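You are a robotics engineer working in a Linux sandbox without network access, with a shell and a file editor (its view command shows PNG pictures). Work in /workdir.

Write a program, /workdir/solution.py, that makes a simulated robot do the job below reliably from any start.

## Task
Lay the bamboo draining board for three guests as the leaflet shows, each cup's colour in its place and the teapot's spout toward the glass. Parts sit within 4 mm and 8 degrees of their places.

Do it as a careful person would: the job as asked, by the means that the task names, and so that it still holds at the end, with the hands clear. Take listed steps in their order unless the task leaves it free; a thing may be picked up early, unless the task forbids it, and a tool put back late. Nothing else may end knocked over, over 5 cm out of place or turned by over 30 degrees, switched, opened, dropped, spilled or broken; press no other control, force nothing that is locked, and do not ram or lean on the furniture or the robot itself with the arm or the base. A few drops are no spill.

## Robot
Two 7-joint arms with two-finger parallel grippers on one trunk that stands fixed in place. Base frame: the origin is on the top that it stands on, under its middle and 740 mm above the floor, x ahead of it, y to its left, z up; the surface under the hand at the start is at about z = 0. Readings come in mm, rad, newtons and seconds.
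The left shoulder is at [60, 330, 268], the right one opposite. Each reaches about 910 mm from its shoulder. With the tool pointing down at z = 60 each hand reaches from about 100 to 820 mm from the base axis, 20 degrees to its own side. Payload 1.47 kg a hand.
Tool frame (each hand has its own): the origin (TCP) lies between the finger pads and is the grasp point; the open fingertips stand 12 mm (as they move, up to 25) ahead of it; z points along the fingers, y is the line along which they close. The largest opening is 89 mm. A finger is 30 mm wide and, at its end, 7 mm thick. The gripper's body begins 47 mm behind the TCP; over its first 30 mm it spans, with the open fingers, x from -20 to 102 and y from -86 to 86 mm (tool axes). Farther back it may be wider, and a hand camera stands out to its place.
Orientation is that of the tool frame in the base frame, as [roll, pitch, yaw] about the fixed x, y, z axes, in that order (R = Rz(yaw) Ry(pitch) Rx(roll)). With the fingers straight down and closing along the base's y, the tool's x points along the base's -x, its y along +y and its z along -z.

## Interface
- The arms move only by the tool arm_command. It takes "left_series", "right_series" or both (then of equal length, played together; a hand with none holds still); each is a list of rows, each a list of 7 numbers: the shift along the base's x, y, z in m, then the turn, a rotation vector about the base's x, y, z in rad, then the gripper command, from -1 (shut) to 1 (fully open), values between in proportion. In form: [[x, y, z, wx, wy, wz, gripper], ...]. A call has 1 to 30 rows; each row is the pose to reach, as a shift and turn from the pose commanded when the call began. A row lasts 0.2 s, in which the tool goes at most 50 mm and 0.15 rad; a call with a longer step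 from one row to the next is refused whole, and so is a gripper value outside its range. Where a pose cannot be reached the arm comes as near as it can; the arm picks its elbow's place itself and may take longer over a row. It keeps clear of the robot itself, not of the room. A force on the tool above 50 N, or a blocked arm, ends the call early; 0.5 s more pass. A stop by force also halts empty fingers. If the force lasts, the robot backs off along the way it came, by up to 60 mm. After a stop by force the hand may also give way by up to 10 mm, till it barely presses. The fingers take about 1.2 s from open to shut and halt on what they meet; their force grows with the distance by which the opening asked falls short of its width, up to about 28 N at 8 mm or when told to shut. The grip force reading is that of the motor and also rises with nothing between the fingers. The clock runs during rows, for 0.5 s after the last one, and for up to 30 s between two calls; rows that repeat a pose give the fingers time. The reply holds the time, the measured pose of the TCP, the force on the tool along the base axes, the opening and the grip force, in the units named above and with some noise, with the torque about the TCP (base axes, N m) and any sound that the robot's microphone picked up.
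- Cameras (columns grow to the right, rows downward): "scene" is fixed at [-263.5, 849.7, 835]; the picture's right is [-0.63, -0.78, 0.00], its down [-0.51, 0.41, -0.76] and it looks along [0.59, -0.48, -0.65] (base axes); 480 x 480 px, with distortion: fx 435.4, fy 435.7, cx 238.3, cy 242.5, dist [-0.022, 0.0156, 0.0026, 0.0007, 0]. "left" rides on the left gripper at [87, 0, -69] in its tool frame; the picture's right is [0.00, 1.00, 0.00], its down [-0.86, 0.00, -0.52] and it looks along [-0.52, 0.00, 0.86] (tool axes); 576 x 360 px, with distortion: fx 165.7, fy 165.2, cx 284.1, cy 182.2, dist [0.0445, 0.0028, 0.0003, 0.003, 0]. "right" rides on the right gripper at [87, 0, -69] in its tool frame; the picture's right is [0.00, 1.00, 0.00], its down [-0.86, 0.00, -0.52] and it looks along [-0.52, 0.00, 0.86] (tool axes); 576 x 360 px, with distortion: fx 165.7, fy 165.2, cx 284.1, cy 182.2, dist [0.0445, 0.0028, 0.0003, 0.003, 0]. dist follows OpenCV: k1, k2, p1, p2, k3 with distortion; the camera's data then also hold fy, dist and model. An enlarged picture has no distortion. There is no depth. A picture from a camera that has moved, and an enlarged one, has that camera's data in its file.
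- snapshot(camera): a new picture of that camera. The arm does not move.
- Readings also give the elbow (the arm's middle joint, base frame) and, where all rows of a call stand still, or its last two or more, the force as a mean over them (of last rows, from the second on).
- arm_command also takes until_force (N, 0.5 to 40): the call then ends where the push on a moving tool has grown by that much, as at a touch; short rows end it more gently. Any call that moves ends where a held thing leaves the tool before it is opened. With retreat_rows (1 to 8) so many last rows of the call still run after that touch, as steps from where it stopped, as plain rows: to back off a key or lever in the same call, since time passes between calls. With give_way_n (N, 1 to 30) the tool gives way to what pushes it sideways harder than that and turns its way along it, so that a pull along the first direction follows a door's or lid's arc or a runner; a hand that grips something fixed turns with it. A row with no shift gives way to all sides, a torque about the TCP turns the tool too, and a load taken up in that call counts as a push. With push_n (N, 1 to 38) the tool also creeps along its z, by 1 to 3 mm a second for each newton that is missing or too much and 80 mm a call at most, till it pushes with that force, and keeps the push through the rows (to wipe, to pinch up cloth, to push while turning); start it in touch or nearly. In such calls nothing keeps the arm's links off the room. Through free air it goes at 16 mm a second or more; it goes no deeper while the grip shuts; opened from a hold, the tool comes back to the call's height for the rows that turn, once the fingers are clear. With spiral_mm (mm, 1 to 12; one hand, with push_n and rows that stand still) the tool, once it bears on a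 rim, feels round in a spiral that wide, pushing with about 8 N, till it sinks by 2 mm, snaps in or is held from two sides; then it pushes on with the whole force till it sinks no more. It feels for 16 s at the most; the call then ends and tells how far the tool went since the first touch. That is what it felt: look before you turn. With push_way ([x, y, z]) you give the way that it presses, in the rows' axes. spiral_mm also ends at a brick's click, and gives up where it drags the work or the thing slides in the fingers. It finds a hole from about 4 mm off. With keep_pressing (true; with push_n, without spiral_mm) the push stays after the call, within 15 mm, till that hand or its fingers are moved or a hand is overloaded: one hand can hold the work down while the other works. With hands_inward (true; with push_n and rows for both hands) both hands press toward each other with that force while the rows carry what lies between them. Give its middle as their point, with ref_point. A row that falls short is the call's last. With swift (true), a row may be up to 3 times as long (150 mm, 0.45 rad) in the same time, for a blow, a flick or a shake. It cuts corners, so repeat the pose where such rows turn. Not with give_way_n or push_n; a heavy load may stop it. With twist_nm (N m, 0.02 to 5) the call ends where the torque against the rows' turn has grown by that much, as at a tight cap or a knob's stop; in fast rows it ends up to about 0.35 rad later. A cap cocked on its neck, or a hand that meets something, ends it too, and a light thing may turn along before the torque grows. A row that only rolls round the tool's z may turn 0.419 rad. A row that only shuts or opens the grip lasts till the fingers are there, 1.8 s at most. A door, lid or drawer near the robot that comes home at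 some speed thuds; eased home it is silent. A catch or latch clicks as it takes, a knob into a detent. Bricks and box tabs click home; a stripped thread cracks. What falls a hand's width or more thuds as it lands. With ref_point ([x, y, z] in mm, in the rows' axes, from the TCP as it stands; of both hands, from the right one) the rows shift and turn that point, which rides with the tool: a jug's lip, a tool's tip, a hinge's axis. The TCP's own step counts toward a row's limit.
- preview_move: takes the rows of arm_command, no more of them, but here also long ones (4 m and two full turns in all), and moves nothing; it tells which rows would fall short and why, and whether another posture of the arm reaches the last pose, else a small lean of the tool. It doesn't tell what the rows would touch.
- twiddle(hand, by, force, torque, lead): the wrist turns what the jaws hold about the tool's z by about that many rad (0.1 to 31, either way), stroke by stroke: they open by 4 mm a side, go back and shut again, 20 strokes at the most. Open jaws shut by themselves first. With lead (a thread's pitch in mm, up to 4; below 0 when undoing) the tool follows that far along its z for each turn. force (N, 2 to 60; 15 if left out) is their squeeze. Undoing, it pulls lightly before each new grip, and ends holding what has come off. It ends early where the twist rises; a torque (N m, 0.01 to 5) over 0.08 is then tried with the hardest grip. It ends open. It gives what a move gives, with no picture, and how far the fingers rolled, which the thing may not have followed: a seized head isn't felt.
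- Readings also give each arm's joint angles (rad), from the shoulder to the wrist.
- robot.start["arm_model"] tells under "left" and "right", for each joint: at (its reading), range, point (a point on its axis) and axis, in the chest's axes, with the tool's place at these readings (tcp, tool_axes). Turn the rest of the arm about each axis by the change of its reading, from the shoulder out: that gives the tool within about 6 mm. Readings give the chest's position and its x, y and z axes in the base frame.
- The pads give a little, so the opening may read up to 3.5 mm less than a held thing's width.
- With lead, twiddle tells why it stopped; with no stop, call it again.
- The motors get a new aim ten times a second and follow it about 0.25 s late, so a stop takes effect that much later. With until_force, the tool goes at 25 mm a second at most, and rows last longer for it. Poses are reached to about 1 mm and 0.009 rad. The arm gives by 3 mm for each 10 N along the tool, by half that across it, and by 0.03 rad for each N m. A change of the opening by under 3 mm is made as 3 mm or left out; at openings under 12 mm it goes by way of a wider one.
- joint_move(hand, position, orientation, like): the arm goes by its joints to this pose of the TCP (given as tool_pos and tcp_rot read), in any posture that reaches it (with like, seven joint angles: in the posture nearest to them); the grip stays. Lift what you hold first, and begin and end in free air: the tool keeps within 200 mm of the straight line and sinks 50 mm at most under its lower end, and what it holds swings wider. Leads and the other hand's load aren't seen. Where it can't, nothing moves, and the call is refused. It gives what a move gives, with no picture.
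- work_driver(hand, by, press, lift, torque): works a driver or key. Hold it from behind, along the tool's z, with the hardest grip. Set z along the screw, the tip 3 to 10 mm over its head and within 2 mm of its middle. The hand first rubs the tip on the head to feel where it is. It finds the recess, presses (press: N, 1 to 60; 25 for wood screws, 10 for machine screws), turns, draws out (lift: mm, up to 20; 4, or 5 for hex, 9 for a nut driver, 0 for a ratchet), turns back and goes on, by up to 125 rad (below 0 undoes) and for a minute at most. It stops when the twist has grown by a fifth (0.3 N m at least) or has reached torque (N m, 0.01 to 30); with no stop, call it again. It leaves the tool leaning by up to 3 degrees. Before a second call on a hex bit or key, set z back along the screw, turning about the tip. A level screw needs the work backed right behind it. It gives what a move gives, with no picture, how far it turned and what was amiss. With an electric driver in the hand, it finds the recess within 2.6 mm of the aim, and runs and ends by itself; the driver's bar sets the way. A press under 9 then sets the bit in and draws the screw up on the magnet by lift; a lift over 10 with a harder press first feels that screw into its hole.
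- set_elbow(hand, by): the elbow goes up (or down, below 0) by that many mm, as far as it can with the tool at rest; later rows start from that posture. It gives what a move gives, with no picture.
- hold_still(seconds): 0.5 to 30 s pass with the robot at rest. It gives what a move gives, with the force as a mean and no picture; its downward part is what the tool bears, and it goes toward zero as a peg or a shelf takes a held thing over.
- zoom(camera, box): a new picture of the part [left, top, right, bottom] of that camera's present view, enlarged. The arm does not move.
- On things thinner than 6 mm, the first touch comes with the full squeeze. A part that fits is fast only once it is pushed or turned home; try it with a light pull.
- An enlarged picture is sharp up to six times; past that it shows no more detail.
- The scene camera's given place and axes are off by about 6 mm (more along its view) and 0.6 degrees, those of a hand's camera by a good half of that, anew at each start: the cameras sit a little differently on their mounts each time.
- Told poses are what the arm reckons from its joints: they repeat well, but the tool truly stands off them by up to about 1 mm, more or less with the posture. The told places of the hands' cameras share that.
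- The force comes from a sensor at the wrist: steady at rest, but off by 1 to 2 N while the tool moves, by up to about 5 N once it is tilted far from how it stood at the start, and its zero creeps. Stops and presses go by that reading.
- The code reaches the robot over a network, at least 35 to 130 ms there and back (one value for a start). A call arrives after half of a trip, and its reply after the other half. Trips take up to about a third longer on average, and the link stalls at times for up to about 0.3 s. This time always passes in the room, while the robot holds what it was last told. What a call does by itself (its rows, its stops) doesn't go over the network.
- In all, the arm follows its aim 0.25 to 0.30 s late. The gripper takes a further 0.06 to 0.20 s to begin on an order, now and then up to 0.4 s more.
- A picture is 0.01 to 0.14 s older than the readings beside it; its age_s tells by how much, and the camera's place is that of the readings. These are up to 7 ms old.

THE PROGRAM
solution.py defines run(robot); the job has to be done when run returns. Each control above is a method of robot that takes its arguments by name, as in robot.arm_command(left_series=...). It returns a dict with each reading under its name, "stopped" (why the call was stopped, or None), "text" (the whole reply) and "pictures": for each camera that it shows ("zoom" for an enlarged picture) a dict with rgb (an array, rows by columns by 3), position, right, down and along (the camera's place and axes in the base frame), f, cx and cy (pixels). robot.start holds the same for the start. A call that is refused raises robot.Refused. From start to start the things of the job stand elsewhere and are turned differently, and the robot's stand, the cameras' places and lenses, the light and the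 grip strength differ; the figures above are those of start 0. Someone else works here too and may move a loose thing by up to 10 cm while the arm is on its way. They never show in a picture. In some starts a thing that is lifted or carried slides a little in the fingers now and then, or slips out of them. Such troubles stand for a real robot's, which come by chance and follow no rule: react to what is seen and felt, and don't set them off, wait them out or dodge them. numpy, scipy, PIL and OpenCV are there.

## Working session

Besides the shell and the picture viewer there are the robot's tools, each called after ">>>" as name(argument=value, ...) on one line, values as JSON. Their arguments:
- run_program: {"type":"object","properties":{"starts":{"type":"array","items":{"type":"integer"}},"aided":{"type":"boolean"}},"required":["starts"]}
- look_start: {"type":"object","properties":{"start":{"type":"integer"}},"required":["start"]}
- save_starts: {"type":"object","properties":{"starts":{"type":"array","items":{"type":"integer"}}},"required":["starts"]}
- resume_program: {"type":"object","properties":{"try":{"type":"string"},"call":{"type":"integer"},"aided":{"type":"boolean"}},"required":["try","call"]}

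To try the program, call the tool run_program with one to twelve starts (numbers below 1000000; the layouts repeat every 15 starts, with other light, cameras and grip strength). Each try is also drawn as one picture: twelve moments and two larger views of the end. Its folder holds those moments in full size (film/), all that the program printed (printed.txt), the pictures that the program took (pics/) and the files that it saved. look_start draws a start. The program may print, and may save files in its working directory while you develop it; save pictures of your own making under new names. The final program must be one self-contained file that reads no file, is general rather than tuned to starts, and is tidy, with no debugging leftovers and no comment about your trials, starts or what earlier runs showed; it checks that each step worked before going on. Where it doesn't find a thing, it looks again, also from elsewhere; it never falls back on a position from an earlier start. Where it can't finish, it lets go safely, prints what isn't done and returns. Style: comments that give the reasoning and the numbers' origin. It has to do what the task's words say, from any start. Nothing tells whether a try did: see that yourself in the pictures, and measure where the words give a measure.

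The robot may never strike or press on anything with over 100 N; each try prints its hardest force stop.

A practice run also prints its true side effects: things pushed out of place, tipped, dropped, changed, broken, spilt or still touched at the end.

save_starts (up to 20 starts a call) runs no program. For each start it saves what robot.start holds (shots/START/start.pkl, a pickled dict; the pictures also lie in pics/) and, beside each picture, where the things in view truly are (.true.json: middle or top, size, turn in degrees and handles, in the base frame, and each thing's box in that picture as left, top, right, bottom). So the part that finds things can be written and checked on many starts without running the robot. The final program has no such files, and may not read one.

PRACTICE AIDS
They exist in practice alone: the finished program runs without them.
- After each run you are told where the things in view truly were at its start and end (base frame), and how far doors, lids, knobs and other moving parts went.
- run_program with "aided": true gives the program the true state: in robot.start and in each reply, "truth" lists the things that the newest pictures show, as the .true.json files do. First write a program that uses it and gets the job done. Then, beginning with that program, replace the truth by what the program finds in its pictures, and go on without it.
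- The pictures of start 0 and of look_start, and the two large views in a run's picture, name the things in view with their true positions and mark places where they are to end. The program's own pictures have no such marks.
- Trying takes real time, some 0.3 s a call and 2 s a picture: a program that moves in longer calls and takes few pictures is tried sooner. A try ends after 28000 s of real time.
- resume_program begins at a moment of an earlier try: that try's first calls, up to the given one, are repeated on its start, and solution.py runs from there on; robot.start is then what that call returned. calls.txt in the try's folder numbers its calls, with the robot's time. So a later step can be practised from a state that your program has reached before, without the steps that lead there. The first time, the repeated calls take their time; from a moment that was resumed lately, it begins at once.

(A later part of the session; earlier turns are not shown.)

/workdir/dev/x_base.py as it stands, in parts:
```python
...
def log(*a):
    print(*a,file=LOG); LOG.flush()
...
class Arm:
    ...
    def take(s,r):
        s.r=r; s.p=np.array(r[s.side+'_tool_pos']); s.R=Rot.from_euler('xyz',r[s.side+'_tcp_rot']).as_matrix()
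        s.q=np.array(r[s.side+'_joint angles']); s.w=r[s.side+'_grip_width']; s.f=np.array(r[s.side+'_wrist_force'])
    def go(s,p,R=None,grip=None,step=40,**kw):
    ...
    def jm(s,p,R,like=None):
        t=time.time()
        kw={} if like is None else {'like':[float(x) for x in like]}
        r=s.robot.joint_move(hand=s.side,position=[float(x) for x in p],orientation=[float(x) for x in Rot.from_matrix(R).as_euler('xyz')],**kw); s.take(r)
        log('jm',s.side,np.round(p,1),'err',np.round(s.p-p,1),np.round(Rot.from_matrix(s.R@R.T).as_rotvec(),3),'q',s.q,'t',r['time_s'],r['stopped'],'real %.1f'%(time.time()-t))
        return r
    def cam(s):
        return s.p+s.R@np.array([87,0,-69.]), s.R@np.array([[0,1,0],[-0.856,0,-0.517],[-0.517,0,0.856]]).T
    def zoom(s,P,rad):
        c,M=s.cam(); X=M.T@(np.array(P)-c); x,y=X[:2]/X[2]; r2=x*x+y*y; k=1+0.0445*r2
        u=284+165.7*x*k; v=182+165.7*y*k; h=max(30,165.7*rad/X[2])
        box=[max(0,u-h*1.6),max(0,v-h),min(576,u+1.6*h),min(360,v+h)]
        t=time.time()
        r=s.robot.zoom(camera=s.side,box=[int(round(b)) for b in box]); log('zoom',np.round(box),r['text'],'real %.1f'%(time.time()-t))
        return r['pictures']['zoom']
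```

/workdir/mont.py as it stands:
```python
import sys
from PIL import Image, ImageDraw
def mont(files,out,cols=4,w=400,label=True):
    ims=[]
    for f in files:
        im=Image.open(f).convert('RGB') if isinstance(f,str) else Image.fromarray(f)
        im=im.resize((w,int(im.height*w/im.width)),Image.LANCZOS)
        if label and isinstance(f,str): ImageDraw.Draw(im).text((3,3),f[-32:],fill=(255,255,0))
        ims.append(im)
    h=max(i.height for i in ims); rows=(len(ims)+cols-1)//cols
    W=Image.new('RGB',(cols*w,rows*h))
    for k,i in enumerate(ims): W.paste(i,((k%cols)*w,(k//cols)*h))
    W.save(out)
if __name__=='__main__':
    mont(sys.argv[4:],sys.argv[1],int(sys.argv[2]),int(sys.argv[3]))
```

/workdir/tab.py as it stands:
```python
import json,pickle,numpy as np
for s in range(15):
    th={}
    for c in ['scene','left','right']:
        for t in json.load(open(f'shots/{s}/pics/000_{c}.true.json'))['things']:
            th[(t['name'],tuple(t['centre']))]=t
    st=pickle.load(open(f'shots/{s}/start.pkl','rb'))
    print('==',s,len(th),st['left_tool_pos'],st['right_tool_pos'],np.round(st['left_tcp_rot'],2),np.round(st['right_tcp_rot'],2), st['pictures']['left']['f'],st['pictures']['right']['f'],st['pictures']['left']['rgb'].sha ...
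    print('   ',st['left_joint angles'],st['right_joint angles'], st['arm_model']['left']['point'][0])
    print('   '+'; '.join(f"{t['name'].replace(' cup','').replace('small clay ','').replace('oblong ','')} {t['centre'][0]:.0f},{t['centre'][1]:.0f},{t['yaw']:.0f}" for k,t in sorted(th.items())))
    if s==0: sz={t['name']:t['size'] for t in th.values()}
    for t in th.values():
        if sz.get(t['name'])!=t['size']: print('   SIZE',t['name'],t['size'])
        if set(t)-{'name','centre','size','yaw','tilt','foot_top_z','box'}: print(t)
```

View /workdir/pics/a.png

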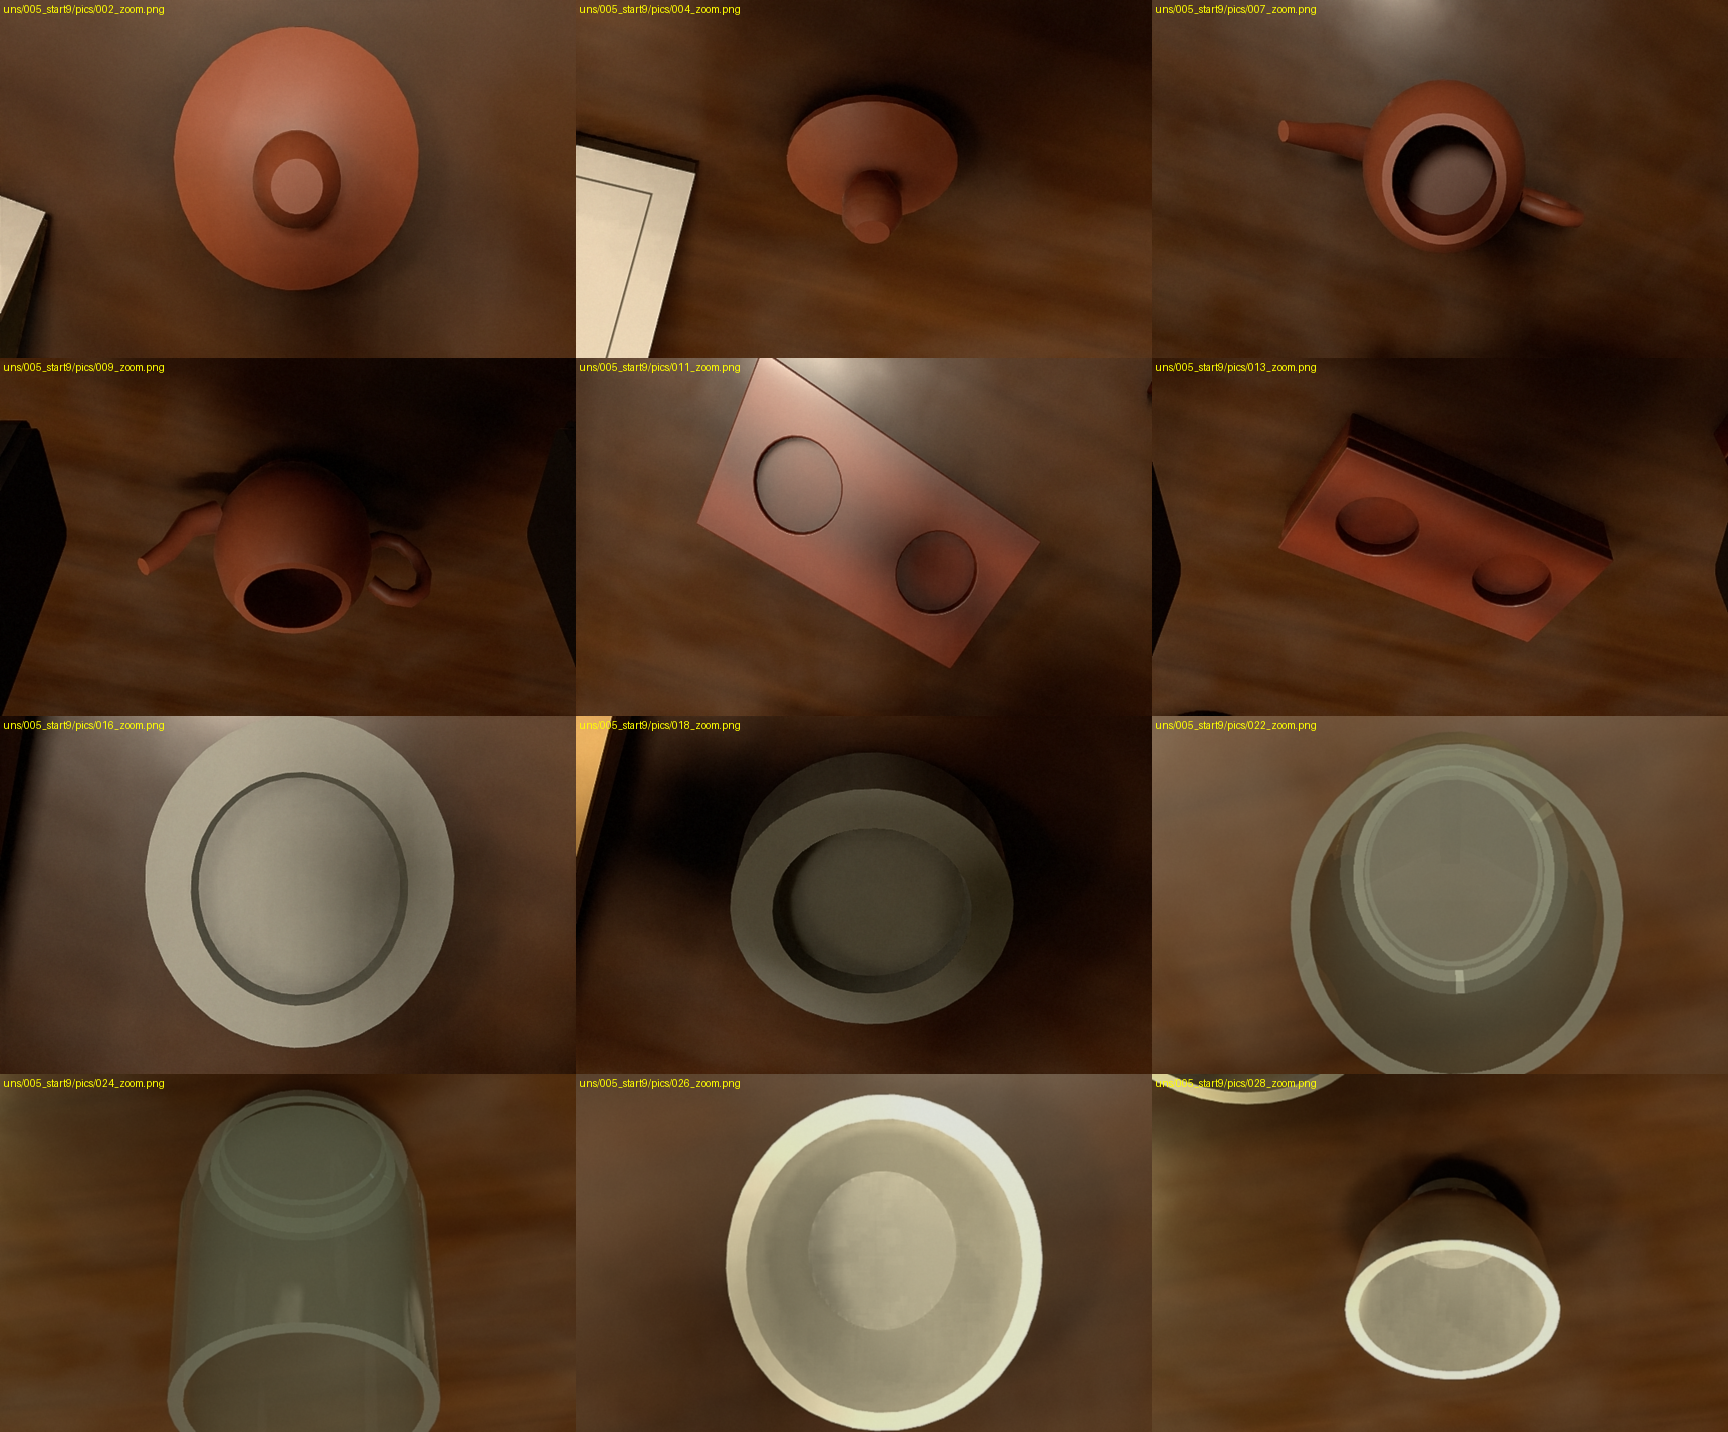

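View /workdir/pics/b.png

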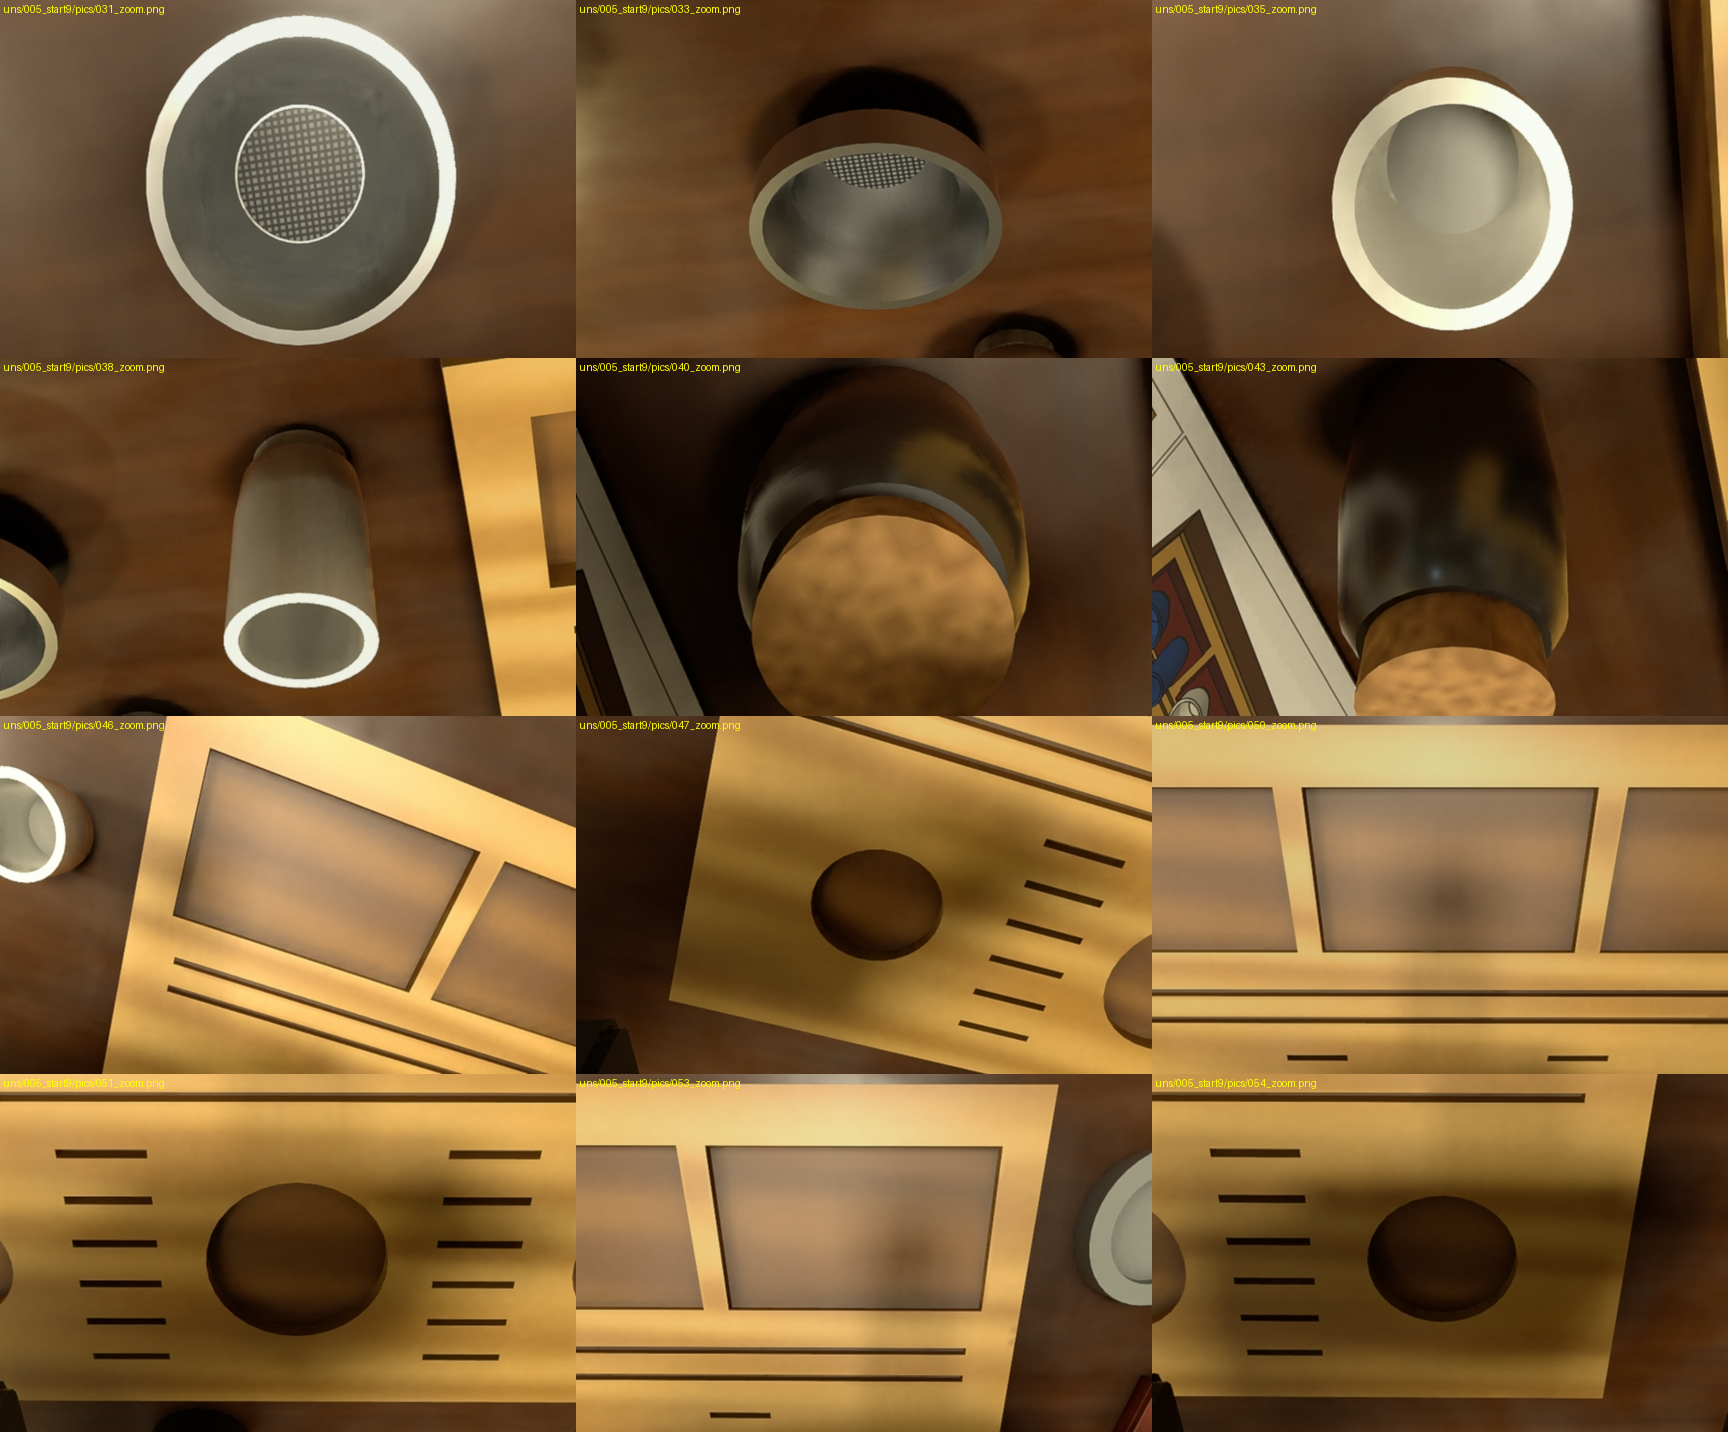

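```bash
cd /workdir; cat > dev/x2.py <<'E'
def run(robot):
    T=robot.start['truth']; p=robot.start['pictures']['scene']
    for t in T:
        if t['name'] in('leaflet',) or 'board' in t['name']: continue
        P=np.array(t['centre'])-p['position']; z=P@p['along']
        u=p['cx']+p['f']*(P@p['right'])/z; v=p['cy']+p['f']*(P@p['down'])/z
        h=max(40,p['f']*max(t['size'])*0.7/z)
        if 5<u<475 and 5<v<475:
            robot.zoom(camera='scene',box=[int(max(0,u-h)),int(max(0,v-h)),int(min(480,u+h)),int(min(480,v+h))]); log(t['name'],t['centre'],t['yaw'])
E
cat dev/x_base.py dev/x2.py > solution.py
```

```text
(no output)
```

>>> run_program(starts=[10,3], aided=true)

```text
start 10: the program ran to its end; ended at 1 s after 13 calls; force stops 0; side effects: none; picture: runs/006_start10/film.png
truly, at the start (base frame, mm): bamboo draining board middle [320.0, 10.0, 18.0], turned -90.0 degrees; green tasting cup middle [168.0, -247.0, 16.0], turned -80.0 degrees; oblong coaster middle [345.0, 250.0, 9.0], turned 178.0 degrees; white aroma cup middle [377.0, -230.0, 25.0], turned 111.0 degrees; white tasting cup middle [434.0, -298.0, 16.0], turned -171.0 degrees; oblong coaster middle [500.0, 299.0, 9.0], turned 31.0 degrees; blue aroma cup middle [486.0, -217.0, 25.0], turned 154.0 degrees; blue tasting cup middle [251.0, -306.0, 16.0], turned -128.0 degrees; stone pot rest middle [339.0, 334.0, 9.0], turned -92.0 degrees; small clay teapot middle [519.0, 430.0, 25.0], turned -78.0 degrees; small clay lid middle [355.0, 445.0, 15.0], turned 59.0 degrees; glass sharing cup middle [224.0, -397.0, 33.0], turned -18.0 degrees; steel leaf sieve middle [373.0, -453.0, 13.0], turned 8.0 degrees; black leaf jar middle [355.0, -347.0, 37.0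], turned 72.0 degrees; leaflet middle [646.0, 19.0, 133.0], turned -90.0 degrees
truly, at the end (base frame, mm): bamboo draining board middle [320.0, 10.0, 18.0], turned -90.0 degrees; green tasting cup middle [168.0, -247.0, 16.0], turned -80.0 degrees; oblong coaster middle [345.0, 250.0, 9.0], turned 178.0 degrees; white aroma cup middle [377.0, -230.0, 25.0], turned 111.0 degrees; white tasting cup middle [434.0, -298.0, 16.0], turned -171.0 degrees; oblong coaster middle [500.0, 299.0, 9.0], turned 31.0 degrees; blue aroma cup middle [486.0, -217.0, 25.0], turned 154.0 degrees; blue tasting cup middle [251.0, -306.0, 16.0], turned -128.0 degrees; stone pot rest middle [339.0, 334.0, 9.0], turned -92.0 degrees; small clay teapot middle [519.0, 430.0, 25.0], turned -78.0 degrees; small clay lid middle [355.0, 445.0, 15.0], turned 59.0 degrees; glass sharing cup middle [224.0, -397.0, 33.0], turned -18.0 degrees; steel leaf sieve middle [373.0, -453.0, 13.0], turned 8.0 degrees; black leaf jar middle [355.0, -347.0, 37.0], turned 72.0 degrees; leaflet middle [646.0, 19.0, 133.0], turned -90.0 degrees

start 3: the program ran to its end; ended at 1 s after 14 calls; force stops 0; side effects: none; picture: runs/006_start3/film.png
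truly, at the start (base frame, mm): bamboo draining board middle [318.0, 170.0, 18.0], turned -92.0 degrees; oblong coaster middle [498.0, 347.0, 9.0], turned 83.0 degrees; green aroma cup middle [496.0, 63.0, 25.0], turned -171.0 degrees; green tasting cup middle [439.0, -182.0, 16.0], turned -72.0 degrees; oblong coaster middle [289.0, 463.0, 9.0], turned -79.0 degrees; white aroma cup middle [469.0, 183.0, 25.0], turned -16.0 degrees; white tasting cup middle [485.0, -322.0, 16.0], turned 175.0 degrees; oblong coaster middle [394.0, 432.0, 9.0], turned -98.0 degrees; blue aroma cup middle [133.0, 88.0, 25.0], turned -32.0 degrees; blue tasting cup middle [357.0, -192.0, 16.0], turned -30.0 degrees; small clay teapot middle [301.0, 606.0, 25.0], turned 127.0 degrees; small clay lid middle [442.0, 567.0, 15.0], turned -145.0 degrees; glass sharing cup middle [99.0, -21.0, 33.0], turned -99.0 degrees; steel leaf sieve middle [555.0, -173.0, 13.0], turned -114.0 degrees; black leaf jar middle [382.0, -84.0, 37.0], turned -77.0 degrees; leaflet middle [644.0, 160.0, 133.0], turned -90.0 degrees
truly, at the end (base frame, mm): bamboo draining board middle [318.0, 170.0, 18.0], turned -92.0 degrees; oblong coaster middle [498.0, 347.0, 9.0], turned 83.0 degrees; green aroma cup middle [496.0, 63.0, 25.0], turned -171.0 degrees; green tasting cup middle [439.0, -182.0, 16.0], turned -72.0 degrees; oblong coaster middle [289.0, 463.0, 9.0], turned -79.0 degrees; white aroma cup middle [469.0, 183.0, 25.0], turned -16.0 degrees; white tasting cup middle [485.0, -322.0, 16.0], turned 175.0 degrees; oblong coaster middle [394.0, 432.0, 9.0], turned -98.0 degrees; blue aroma cup middle [133.0, 88.0, 25.0], turned -32.0 degrees; blue tasting cup middle [357.0, -192.0, 16.0],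 turned -30.0 degrees; small clay teapot middle [301.0, 606.0, 25.0], turned 127.0 degrees; small clay lid middle [442.0, 567.0, 15.0], turned -145.0 degrees; glass sharing cup middle [99.0, -21.0, 33.0], turned -99.0 degrees; steel leaf sieve middle [555.0, -173.0, 13.0], turned -114.0 degrees; black leaf jar middle [382.0, -84.0, 37.0], turned -77.0 degrees; leaflet middle [644.0, 160.0, 133.0], turned -90.0 degrees
```

```bash
cd /workdir; cat runs/006*/log.txt; cat runs/006_start10/pics/001_zoom.json; python3 mont.py pics/a.png 6 300 runs/006_*/pics/*zoom.png
```

```text
green tasting cup [168.0, -247.0, 16.0] -80.0
oblong coaster [345.0, 250.0, 9.0] 178.0
white aroma cup [377.0, -230.0, 25.0] 111.0
white tasting cup [434.0, -298.0, 16.0] -171.0
oblong coaster [500.0, 299.0, 9.0] 31.0
blue aroma cup [486.0, -217.0, 25.0] 154.0
blue tasting cup [251.0, -306.0, 16.0] -128.0
stone pot rest [339.0, 334.0, 9.0] -92.0
small clay teapot [519.0, 430.0, 25.0] -78.0
small clay lid [355.0, 445.0, 15.0] 59.0
glass sharing cup [224.0, -397.0, 33.0] -18.0
steel leaf sieve [373.0, -453.0, 13.0] 8.0
black leaf jar [355.0, -347.0, 37.0] 72.0
oblong coaster [498.0, 347.0, 9.0] 83.0
green aroma cup [496.0, 63.0, 25.0] -171.0
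green tasting cup [439.0, -182.0, 16.0] -72.0
oblong coaster [289.0, 463.0, 9.0] -79.0
white aroma cup [469.0, 183.0, 25.0] -16.0
white tasting cup [485.0, -322.0, 16.0] 175.0
oblong coaster [394.0, 432.0, 9.0] -98.0
blue aroma cup [133.0, 88.0, 25.0] -32.0
blue tasting cup [357.0, -192.0, 16.0] -30.0
small clay teapot [301.0, 606.0, 25.0] 127.0
small clay lid [442.0, 567.0, 15.0] -145.0
glass sharing cup [99.0, -21.0, 33.0] -99.0
steel leaf sieve [555.0, -173.0, 13.0] -114.0
black leaf jar [382.0, -84.0, 37.0] -77.0
{"position": [-33.3, -940.1, 413.0], "right": [0.8769, -0.4806, 0.0], "down": [-0.1489, -0.2716, -0.9508], "along": [0.457, 0.8338, -0.3098], "f": 3730.5, "cx": 978.5, "cy": -504.3, "age_s": 0.061}
```

View /workdir/pics/a.png

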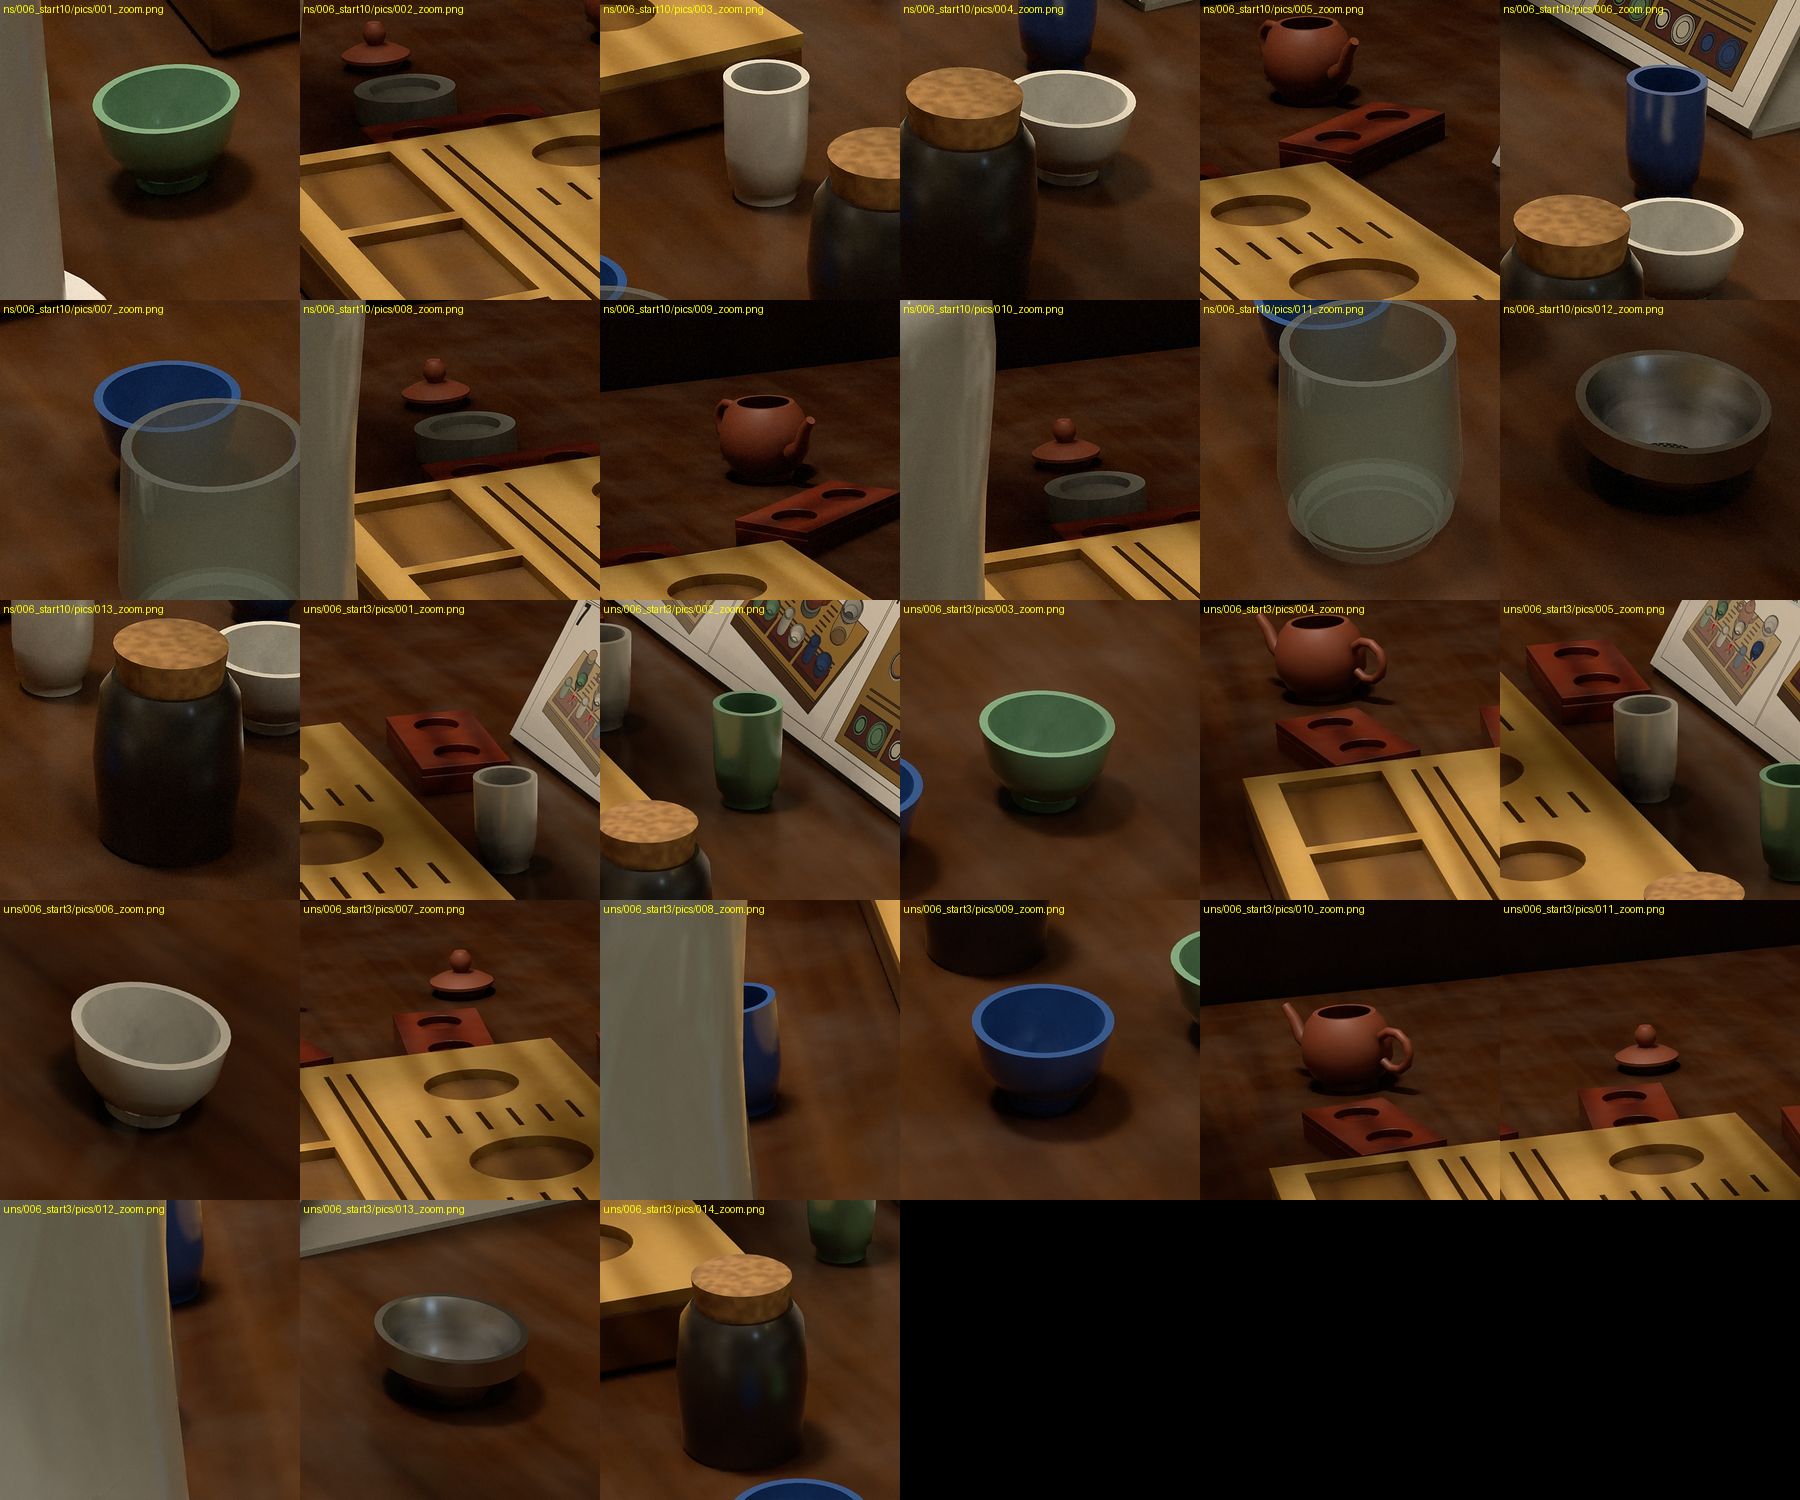

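```bash
cd /workdir; cat > dev/cam.py <<'E'
import json, numpy as np, cv2
from PIL import Image
from scipy.spatial.transform import Rotation as Rot
def load(path):
    d=json.load(open(path[:-4]+'.json')); d['rgb']=np.array(Image.open(path).convert('RGB')); return d
class V:
    def __init__(s,d,corr=None):
        s.d=d; s.rgb=d['rgb']; s.c=np.array(d['position'],float)
        M=np.array([d['right'],d['down'],d['along']],float).T; u,_,vt=np.linalg.svd(M); s.M=u@vt
        if corr is not None:
            s.c=s.c+s.M@corr[:3]; s.M=s.M@Rot.from_rotvec(corr[3:6]).as_matrix()
        s.f=np.array([d['f'],d.get('fy',d['f'])]); s.pp=np.array([d['cx'],d['cy']]); s.k=d.get('dist',[0]*5)
    def proj(s,P):
        X=(np.asarray(P,float)-s.c)@s.M; x=X[...,0]/X[...,2]; y=X[...,1]/X[...,2]
        k1,k2,p1,p2,k3=s.k; r=x*x+y*y; g=1+r*(k1+r*(k2+r*k3))
        return np.stack([x*g+2*p1*x*y+p2*(r+2*x*x),y*g+p1*(r+2*y*y)+2*p2*x*y],-1)*s.f+s.pp
    def plane(s,o,ex,ey,nx,ny):
        i,j=np.meshgrid(np.arange(nx),np.arange(ny))
        P=np.asarray(o)+i[...,None]*np.asarray(ex)+j[...,None]*np.asarray(ey)
        uv=s.proj(P).astype(np.float32)
        return cv2.remap(s.rgb,uv[...,0],uv[...,1],cv2.INTER_CUBIC)
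def grid(im,step,off=(0,0),col=(0,255,255),lab=None):
    im=im.copy(); o=im.copy()
    for x in range(off[0]%step,im.shape[1],step): cv2.line(o,(x,0),(x,im.shape[0]),col,1)
    for y in range(off[1]%step,im.shape[0],step): cv2.line(o,(0,y),(im.shape[1],y),col,1)
    return cv2.addWeighted(im,0.75,o,0.25,0)
E
cat > dev/m1.py <<'E'
import sys; sys.path.insert(0,'dev')
from cam import *
acc=np.zeros((960,1520,3)); n=np.zeros((960,1520,1))
for k in (46,47,50,51,53,54):
    v=V(load(f'runs/005_start9/pics/{k:03d}_zoom.png'))
    im=v.plane([320+120,160+190,35],[0,-.25,0],[-.25,0,0],1520,960).astype(float)
    m=(im.sum(2,keepdims=True)>0); acc+=im*m; n+=m
Image.fromarray(grid((acc/np.maximum(n,1)).astype(np.uint8),40)).save('pics/a.png')
E
python3 dev/m1.py
```

```text
(no output)
```

View /workdir/pics/a.png

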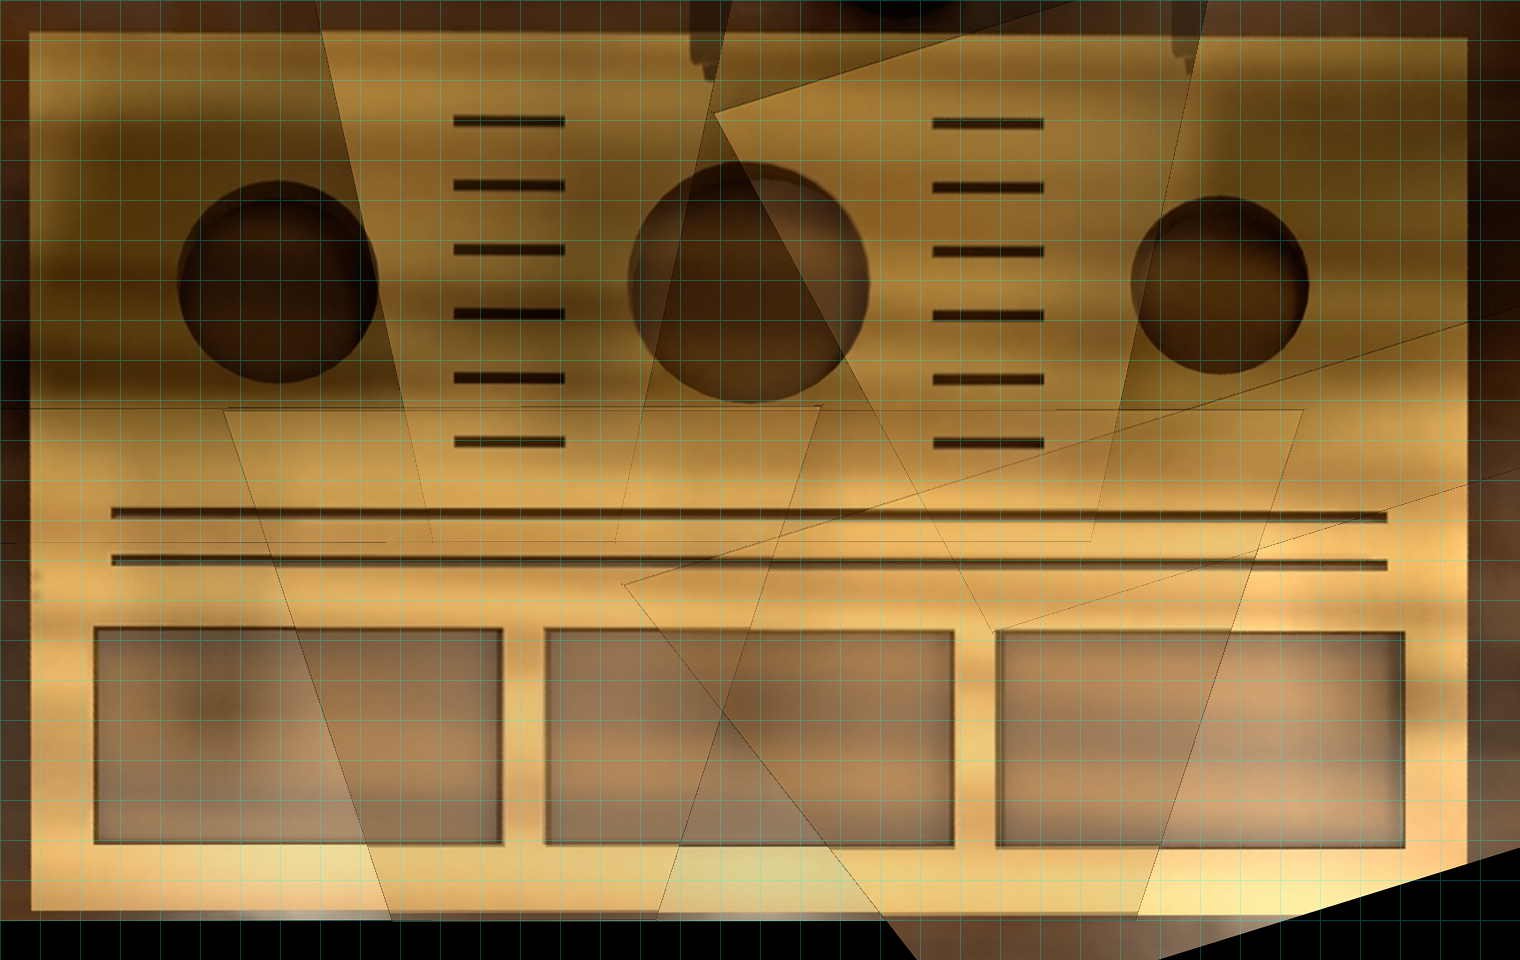

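```bash
cd /workdir
cat > dev/kin.py <<'E'
import numpy as np, pickle
from scipy.spatial.transform import Rotation as Rot
from scipy.optimize import least_squares
S=pickle.load(open('/workdir/shots/0/start.pkl','rb'))
class K:
    def __init__(s,m):
        s.at=np.array(m['at']); s.rng=np.array(m['range']); s.pt=np.array(m['point'])+[0,0,268]; s.ax=np.array(m['axis']); s.ax/=np.linalg.norm(s.ax,axis=1)[:,None]
        s.tcp=np.array(m['tcp'])+[0,0,268]; s.R=np.array(m['tool_axes']).T
    def fk(s,q):
        R=np.eye(3); t=np.zeros(3); pts=[]
        for i in range(7):
            pts.append(R@s.pt[i]+t)
            Ri=Rot.from_rotvec(s.ax[i]*(q[i]-s.at[i])).as_matrix()
            t=t+R@(s.pt[i]-Ri@s.pt[i]); R=R@Ri
        return R@s.tcp+t,R@s.R,np.array(pts)
def down(psi):
    c,s=np.cos(psi),np.sin(psi)
    return np.array([[-c,-s,0],[-s,c,0],[0,0,-1.]])
if __name__=='__main__':
    np.set_printoptions(precision=2,suppress=True)
    for side in ('left','right'):
        k=K(S['arm_model'][side])
        for q in ([0,0,0,0,0,0,0],[0,0,0,np.pi/2,0,np.pi/2,0],[0,0,0,3.159,0,0,0],[0.3,0,0,np.pi/2,0,np.pi/2,0.0],[0,0,0,np.pi/2,0,np.pi/2,0.3]):
            p,R,pts=k.fk(q); print(side,q,p,R[:,0],R[:,2],pts[[3,4,6]].round(1).tolist(),np.linalg.norm(pts[4]-pts[0]))
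E
python3 dev/kin.py
```

```text
left [0, 0, 0, 0, 0, 0, 0] [ -41.    330.02 1150.3 ] [-1.  0.  0.] [0. 0. 1.] [[112.5, 330.0, 561.0], [35.0, 329.9, 903.5], [-41.0, 330.0, 1000.5]] 635.9903516214058
left [0, 0, 0, 1.5707963267948966, 0, 1.5707963267948966, 0] [530.99 330.02 391.73] [ 1.  0. -0.] [-0.  0. -1.] [[112.5, 330.0, 561.0], [455.0, 330.0, 638.5], [531.0, 330.0, 541.5]] 541.608339804605
left [0, 0, 0, 3.159, 0, 0, 0] [255.75 330.03 -30.9 ] [ 1.    0.   -0.02] [-0.02  0.   -1.  ] [[112.5, 330.0, 561.0], [184.1, 330.0, 217.2], [258.4, 330.0, 118.9]] 134.08833542603566
left [0.3, 0, 0, 1.5707963267948966, 0, 1.5707963267948966, 0.0] [509.96 190.83 391.73] [ 0.96 -0.3  -0.  ] [-0.  0. -1.] [[110.2, 314.5, 561.0], [437.4, 213.2, 638.5], [510.0, 190.8, 541.5]] 541.608339804605
left [0, 0, 0, 1.5707963267948966, 0, 1.5707963267948966, 0.3] [530.98 330.01 391.73] [ 0.96  0.3  -0.  ] [-0.  0. -1.] [[112.5, 330.0, 561.0], [455.0, 330.0, 638.5], [531.0, 330.0, 541.5]] 541.608339804605
right [0, 0, 0, 0, 0, 0, 0] [ -41.   -330.08 1150.26] [-1.  0.  0.] [ 0. -0.  1.] [[112.5, -330.0, 561.0], [35.0, -330.0, 903.4], [-41.0, -330.0, 1000.5]] 635.9349855878738
right [0, 0, 0, 1.5707963267948966, 0, 1.5707963267948966, 0] [ 530.98 -330.16  391.7 ] [ 1. -0. -0.] [-0. -0. -1.] [[112.5, -330.0, 561.0], [455.0, -330.0, 638.5], [531.0, -330.1, 541.5]] 541.5516026499029
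right [0, 0, 0, 3.159, 0, 0, 0] [ 255.78 -330.08  -30.81] [ 1.   -0.   -0.02] [-0.02  0.   -1.  ] [[112.5, -330.0, 561.0], [184.1, -330.0, 217.3], [258.4, -330.1, 119.0]] 134.02704424390475
right [0.3, 0, 0, 1.5707963267948966, 0, 1.5707963267948966, 0.0] [ 510.   -190.97  391.7 ] [ 0.96  0.3  -0.  ] [-0. -0. -1.] [[110.2, -314.5, 561.0], [437.3, -213.3, 638.5], [510.0, -190.9, 541.5]] 541.5516026499026
right [0, 0, 0, 1.5707963267948966, 0, 1.5707963267948966, 0.3] [ 530.97 -330.17  391.7 ] [ 0.96 -0.3  -0.  ] [-0. -0. -1.] [[112.5, -330.0, 561.0], [455.0, -330.0, 638.5], [531.0, -330.1, 541.5]] 541.5516026499029
```

```bash
cd /workdir; cat > dev/x3.py <<'E'
def run(robot):
    a=Arm(robot,'left'); base=np.array([60,330,0.])
    az=0.9
    e=np.array([np.cos(az),np.sin(az),0]); t=np.array([-e[1],e[0],0])
    a.go([380,420,330])
    a.jm(base+e*330+[0,0,200],down(az+np.pi),like=[-az,-0.4,0,2.5,0,1.0,0])
    def prev(p,R):
        d=(p-a.p)/1000; w=Rot.from_matrix(R@a.R.T).as_rotvec()
        r=robot.preview_move(left_series=[[float(x) for x in (*d,*w,1.0)]]); return r
    r=prev(base+e*150+[0,0,15],down(az+np.pi)); log(r)
    for dpsi in (0,1.57):
      for lean in (0,10,20,30):
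        for rr in (200,170,140,110):
            R=Rot.from_rotvec(t*np.radians(lean)).as_matrix()@down(az+np.pi+dpsi)
            r=prev(base+e*rr+[0,0,15],R); log(dpsi,lean,rr,r['text'].replace('\n',' | '))
    # small moves
    p0=a.p.copy(); log('start',a.p)
    for d in ([0,0,0],[1,0,0],[1,0,0],[0.5,0,0],[0.5,0,0],[0,0.5,0],[0,0.5,0],[0,-1,0],[-3,0,0],[0,0,0],[0,0,0],[30,0,0],[0,0,0],[-30,0,0],[0,0,0],[0,0,-40],[0,0,0],[0,0,40],[0,0,0]):
        r=robot.arm_command(left_series=[[d[0]/1000,d[1]/1000,d[2]/1000,0,0,0,1.0]]); a.take(r); p0=p0+d
        log(d,np.round(a.p-p0,1),r['left_tcp_rot'],r['time_s'])
    for g in (0.8,0.5,0.2,0,-0.2,-0.5,-0.8,-1):
        r=robot.arm_command(left_series=[[0,0,0,0,0,0,g]]); log(g,r['left_grip_width'],r['left_grip_force'],r['time_s'])
        robot.snapshot(camera='left')
E
cat dev/x_base.py dev/x3.py > solution.py
```

```text
(no output)
```

>>> run_program(starts=[1], aided=true)

```text
start 1: the program ran to its end; ended at 37 s after 70 calls; force stops 0; side effects: none; picture: runs/007_start1/film.png
truly, at the start (base frame, mm): bamboo draining board middle [320.0, 60.0, 18.0], turned -90.0 degrees; oblong coaster middle [117.0, 9.0, 9.0], turned 73.0 degrees; green aroma cup middle [471.0, -262.0, 25.0], turned 25.0 degrees; green tasting cup middle [466.0, -190.0, 16.0], turned 1.0 degrees; oblong coaster middle [460.0, 295.0, 9.0], turned -174.0 degrees; white aroma cup middle [112.0, -123.0, 25.0], turned 53.0 degrees; white tasting cup middle [359.0, -417.0, 16.0], turned -54.0 degrees; oblong coaster middle [153.0, 167.0, 9.0], turned -94.0 degrees; blue aroma cup middle [535.0, -233.0, 25.0], turned -10.0 degrees; blue tasting cup middle [382.0, -257.0, 16.0], turned 94.0 degrees; stone pot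 rest middle [629.0, 405.0, 9.0], turned -143.0 degrees; small clay teapot middle [480.0, 579.0, 25.0], turned 22.0 degrees; small clay lid middle [519.0, 403.0, 15.0], turned -159.0 degrees; glass sharing cup middle [253.0, -264.0, 33.0], turned -45.0 degrees; steel leaf sieve middle [555.0, -331.0, 13.0], turned -170.0 degrees; black leaf jar middle [480.0, -100.0, 37.0], turned 171.0 degrees
truly, at the end (base frame, mm): bamboo draining board middle [320.0, 60.0, 18.0], turned -90.0 degrees; oblong coaster middle [117.0, 9.0, 9.0], turned 73.0 degrees; green aroma cup middle [471.0, -262.0, 25.0], turned 25.0 degrees; green tasting cup middle [466.0, -190.0, 16.0], turned 1.0 degrees; oblong coaster middle [460.0, 295.0, 9.0], turned -174.0 degrees; white aroma cup middle [112.0, -123.0, 25.0], turned 53.0 degrees; white tasting cup middle [359.0, -417.0, 16.0], turned -54.0 degrees; oblong coaster middle [153.0, 167.0, 9.0], turned -94.0 degrees; blue aroma cup middle [535.0, -233.0, 25.0], turned -10.0 degrees; blue tasting cup middle [382.0, -257.0, 16.0], turned 94.0 degrees; stone pot rest middle [629.0, 405.0, 9.0], turned -143.0 degrees; small clay teapot middle [480.0, 579.0, 25.0], turned 22.0 degrees; small clay lid middle [519.0, 403.0, 15.0], turned -159.0 degrees; glass sharing cup middle [253.0, -264.0, 33.0], turned -45.0 degrees; steel leaf sieve middle [555.0, -331.0, 13.0], turned -170.0 degrees; black leaf jar middle [480.0, -100.0, 37.0], turned 171.0 degrees
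```

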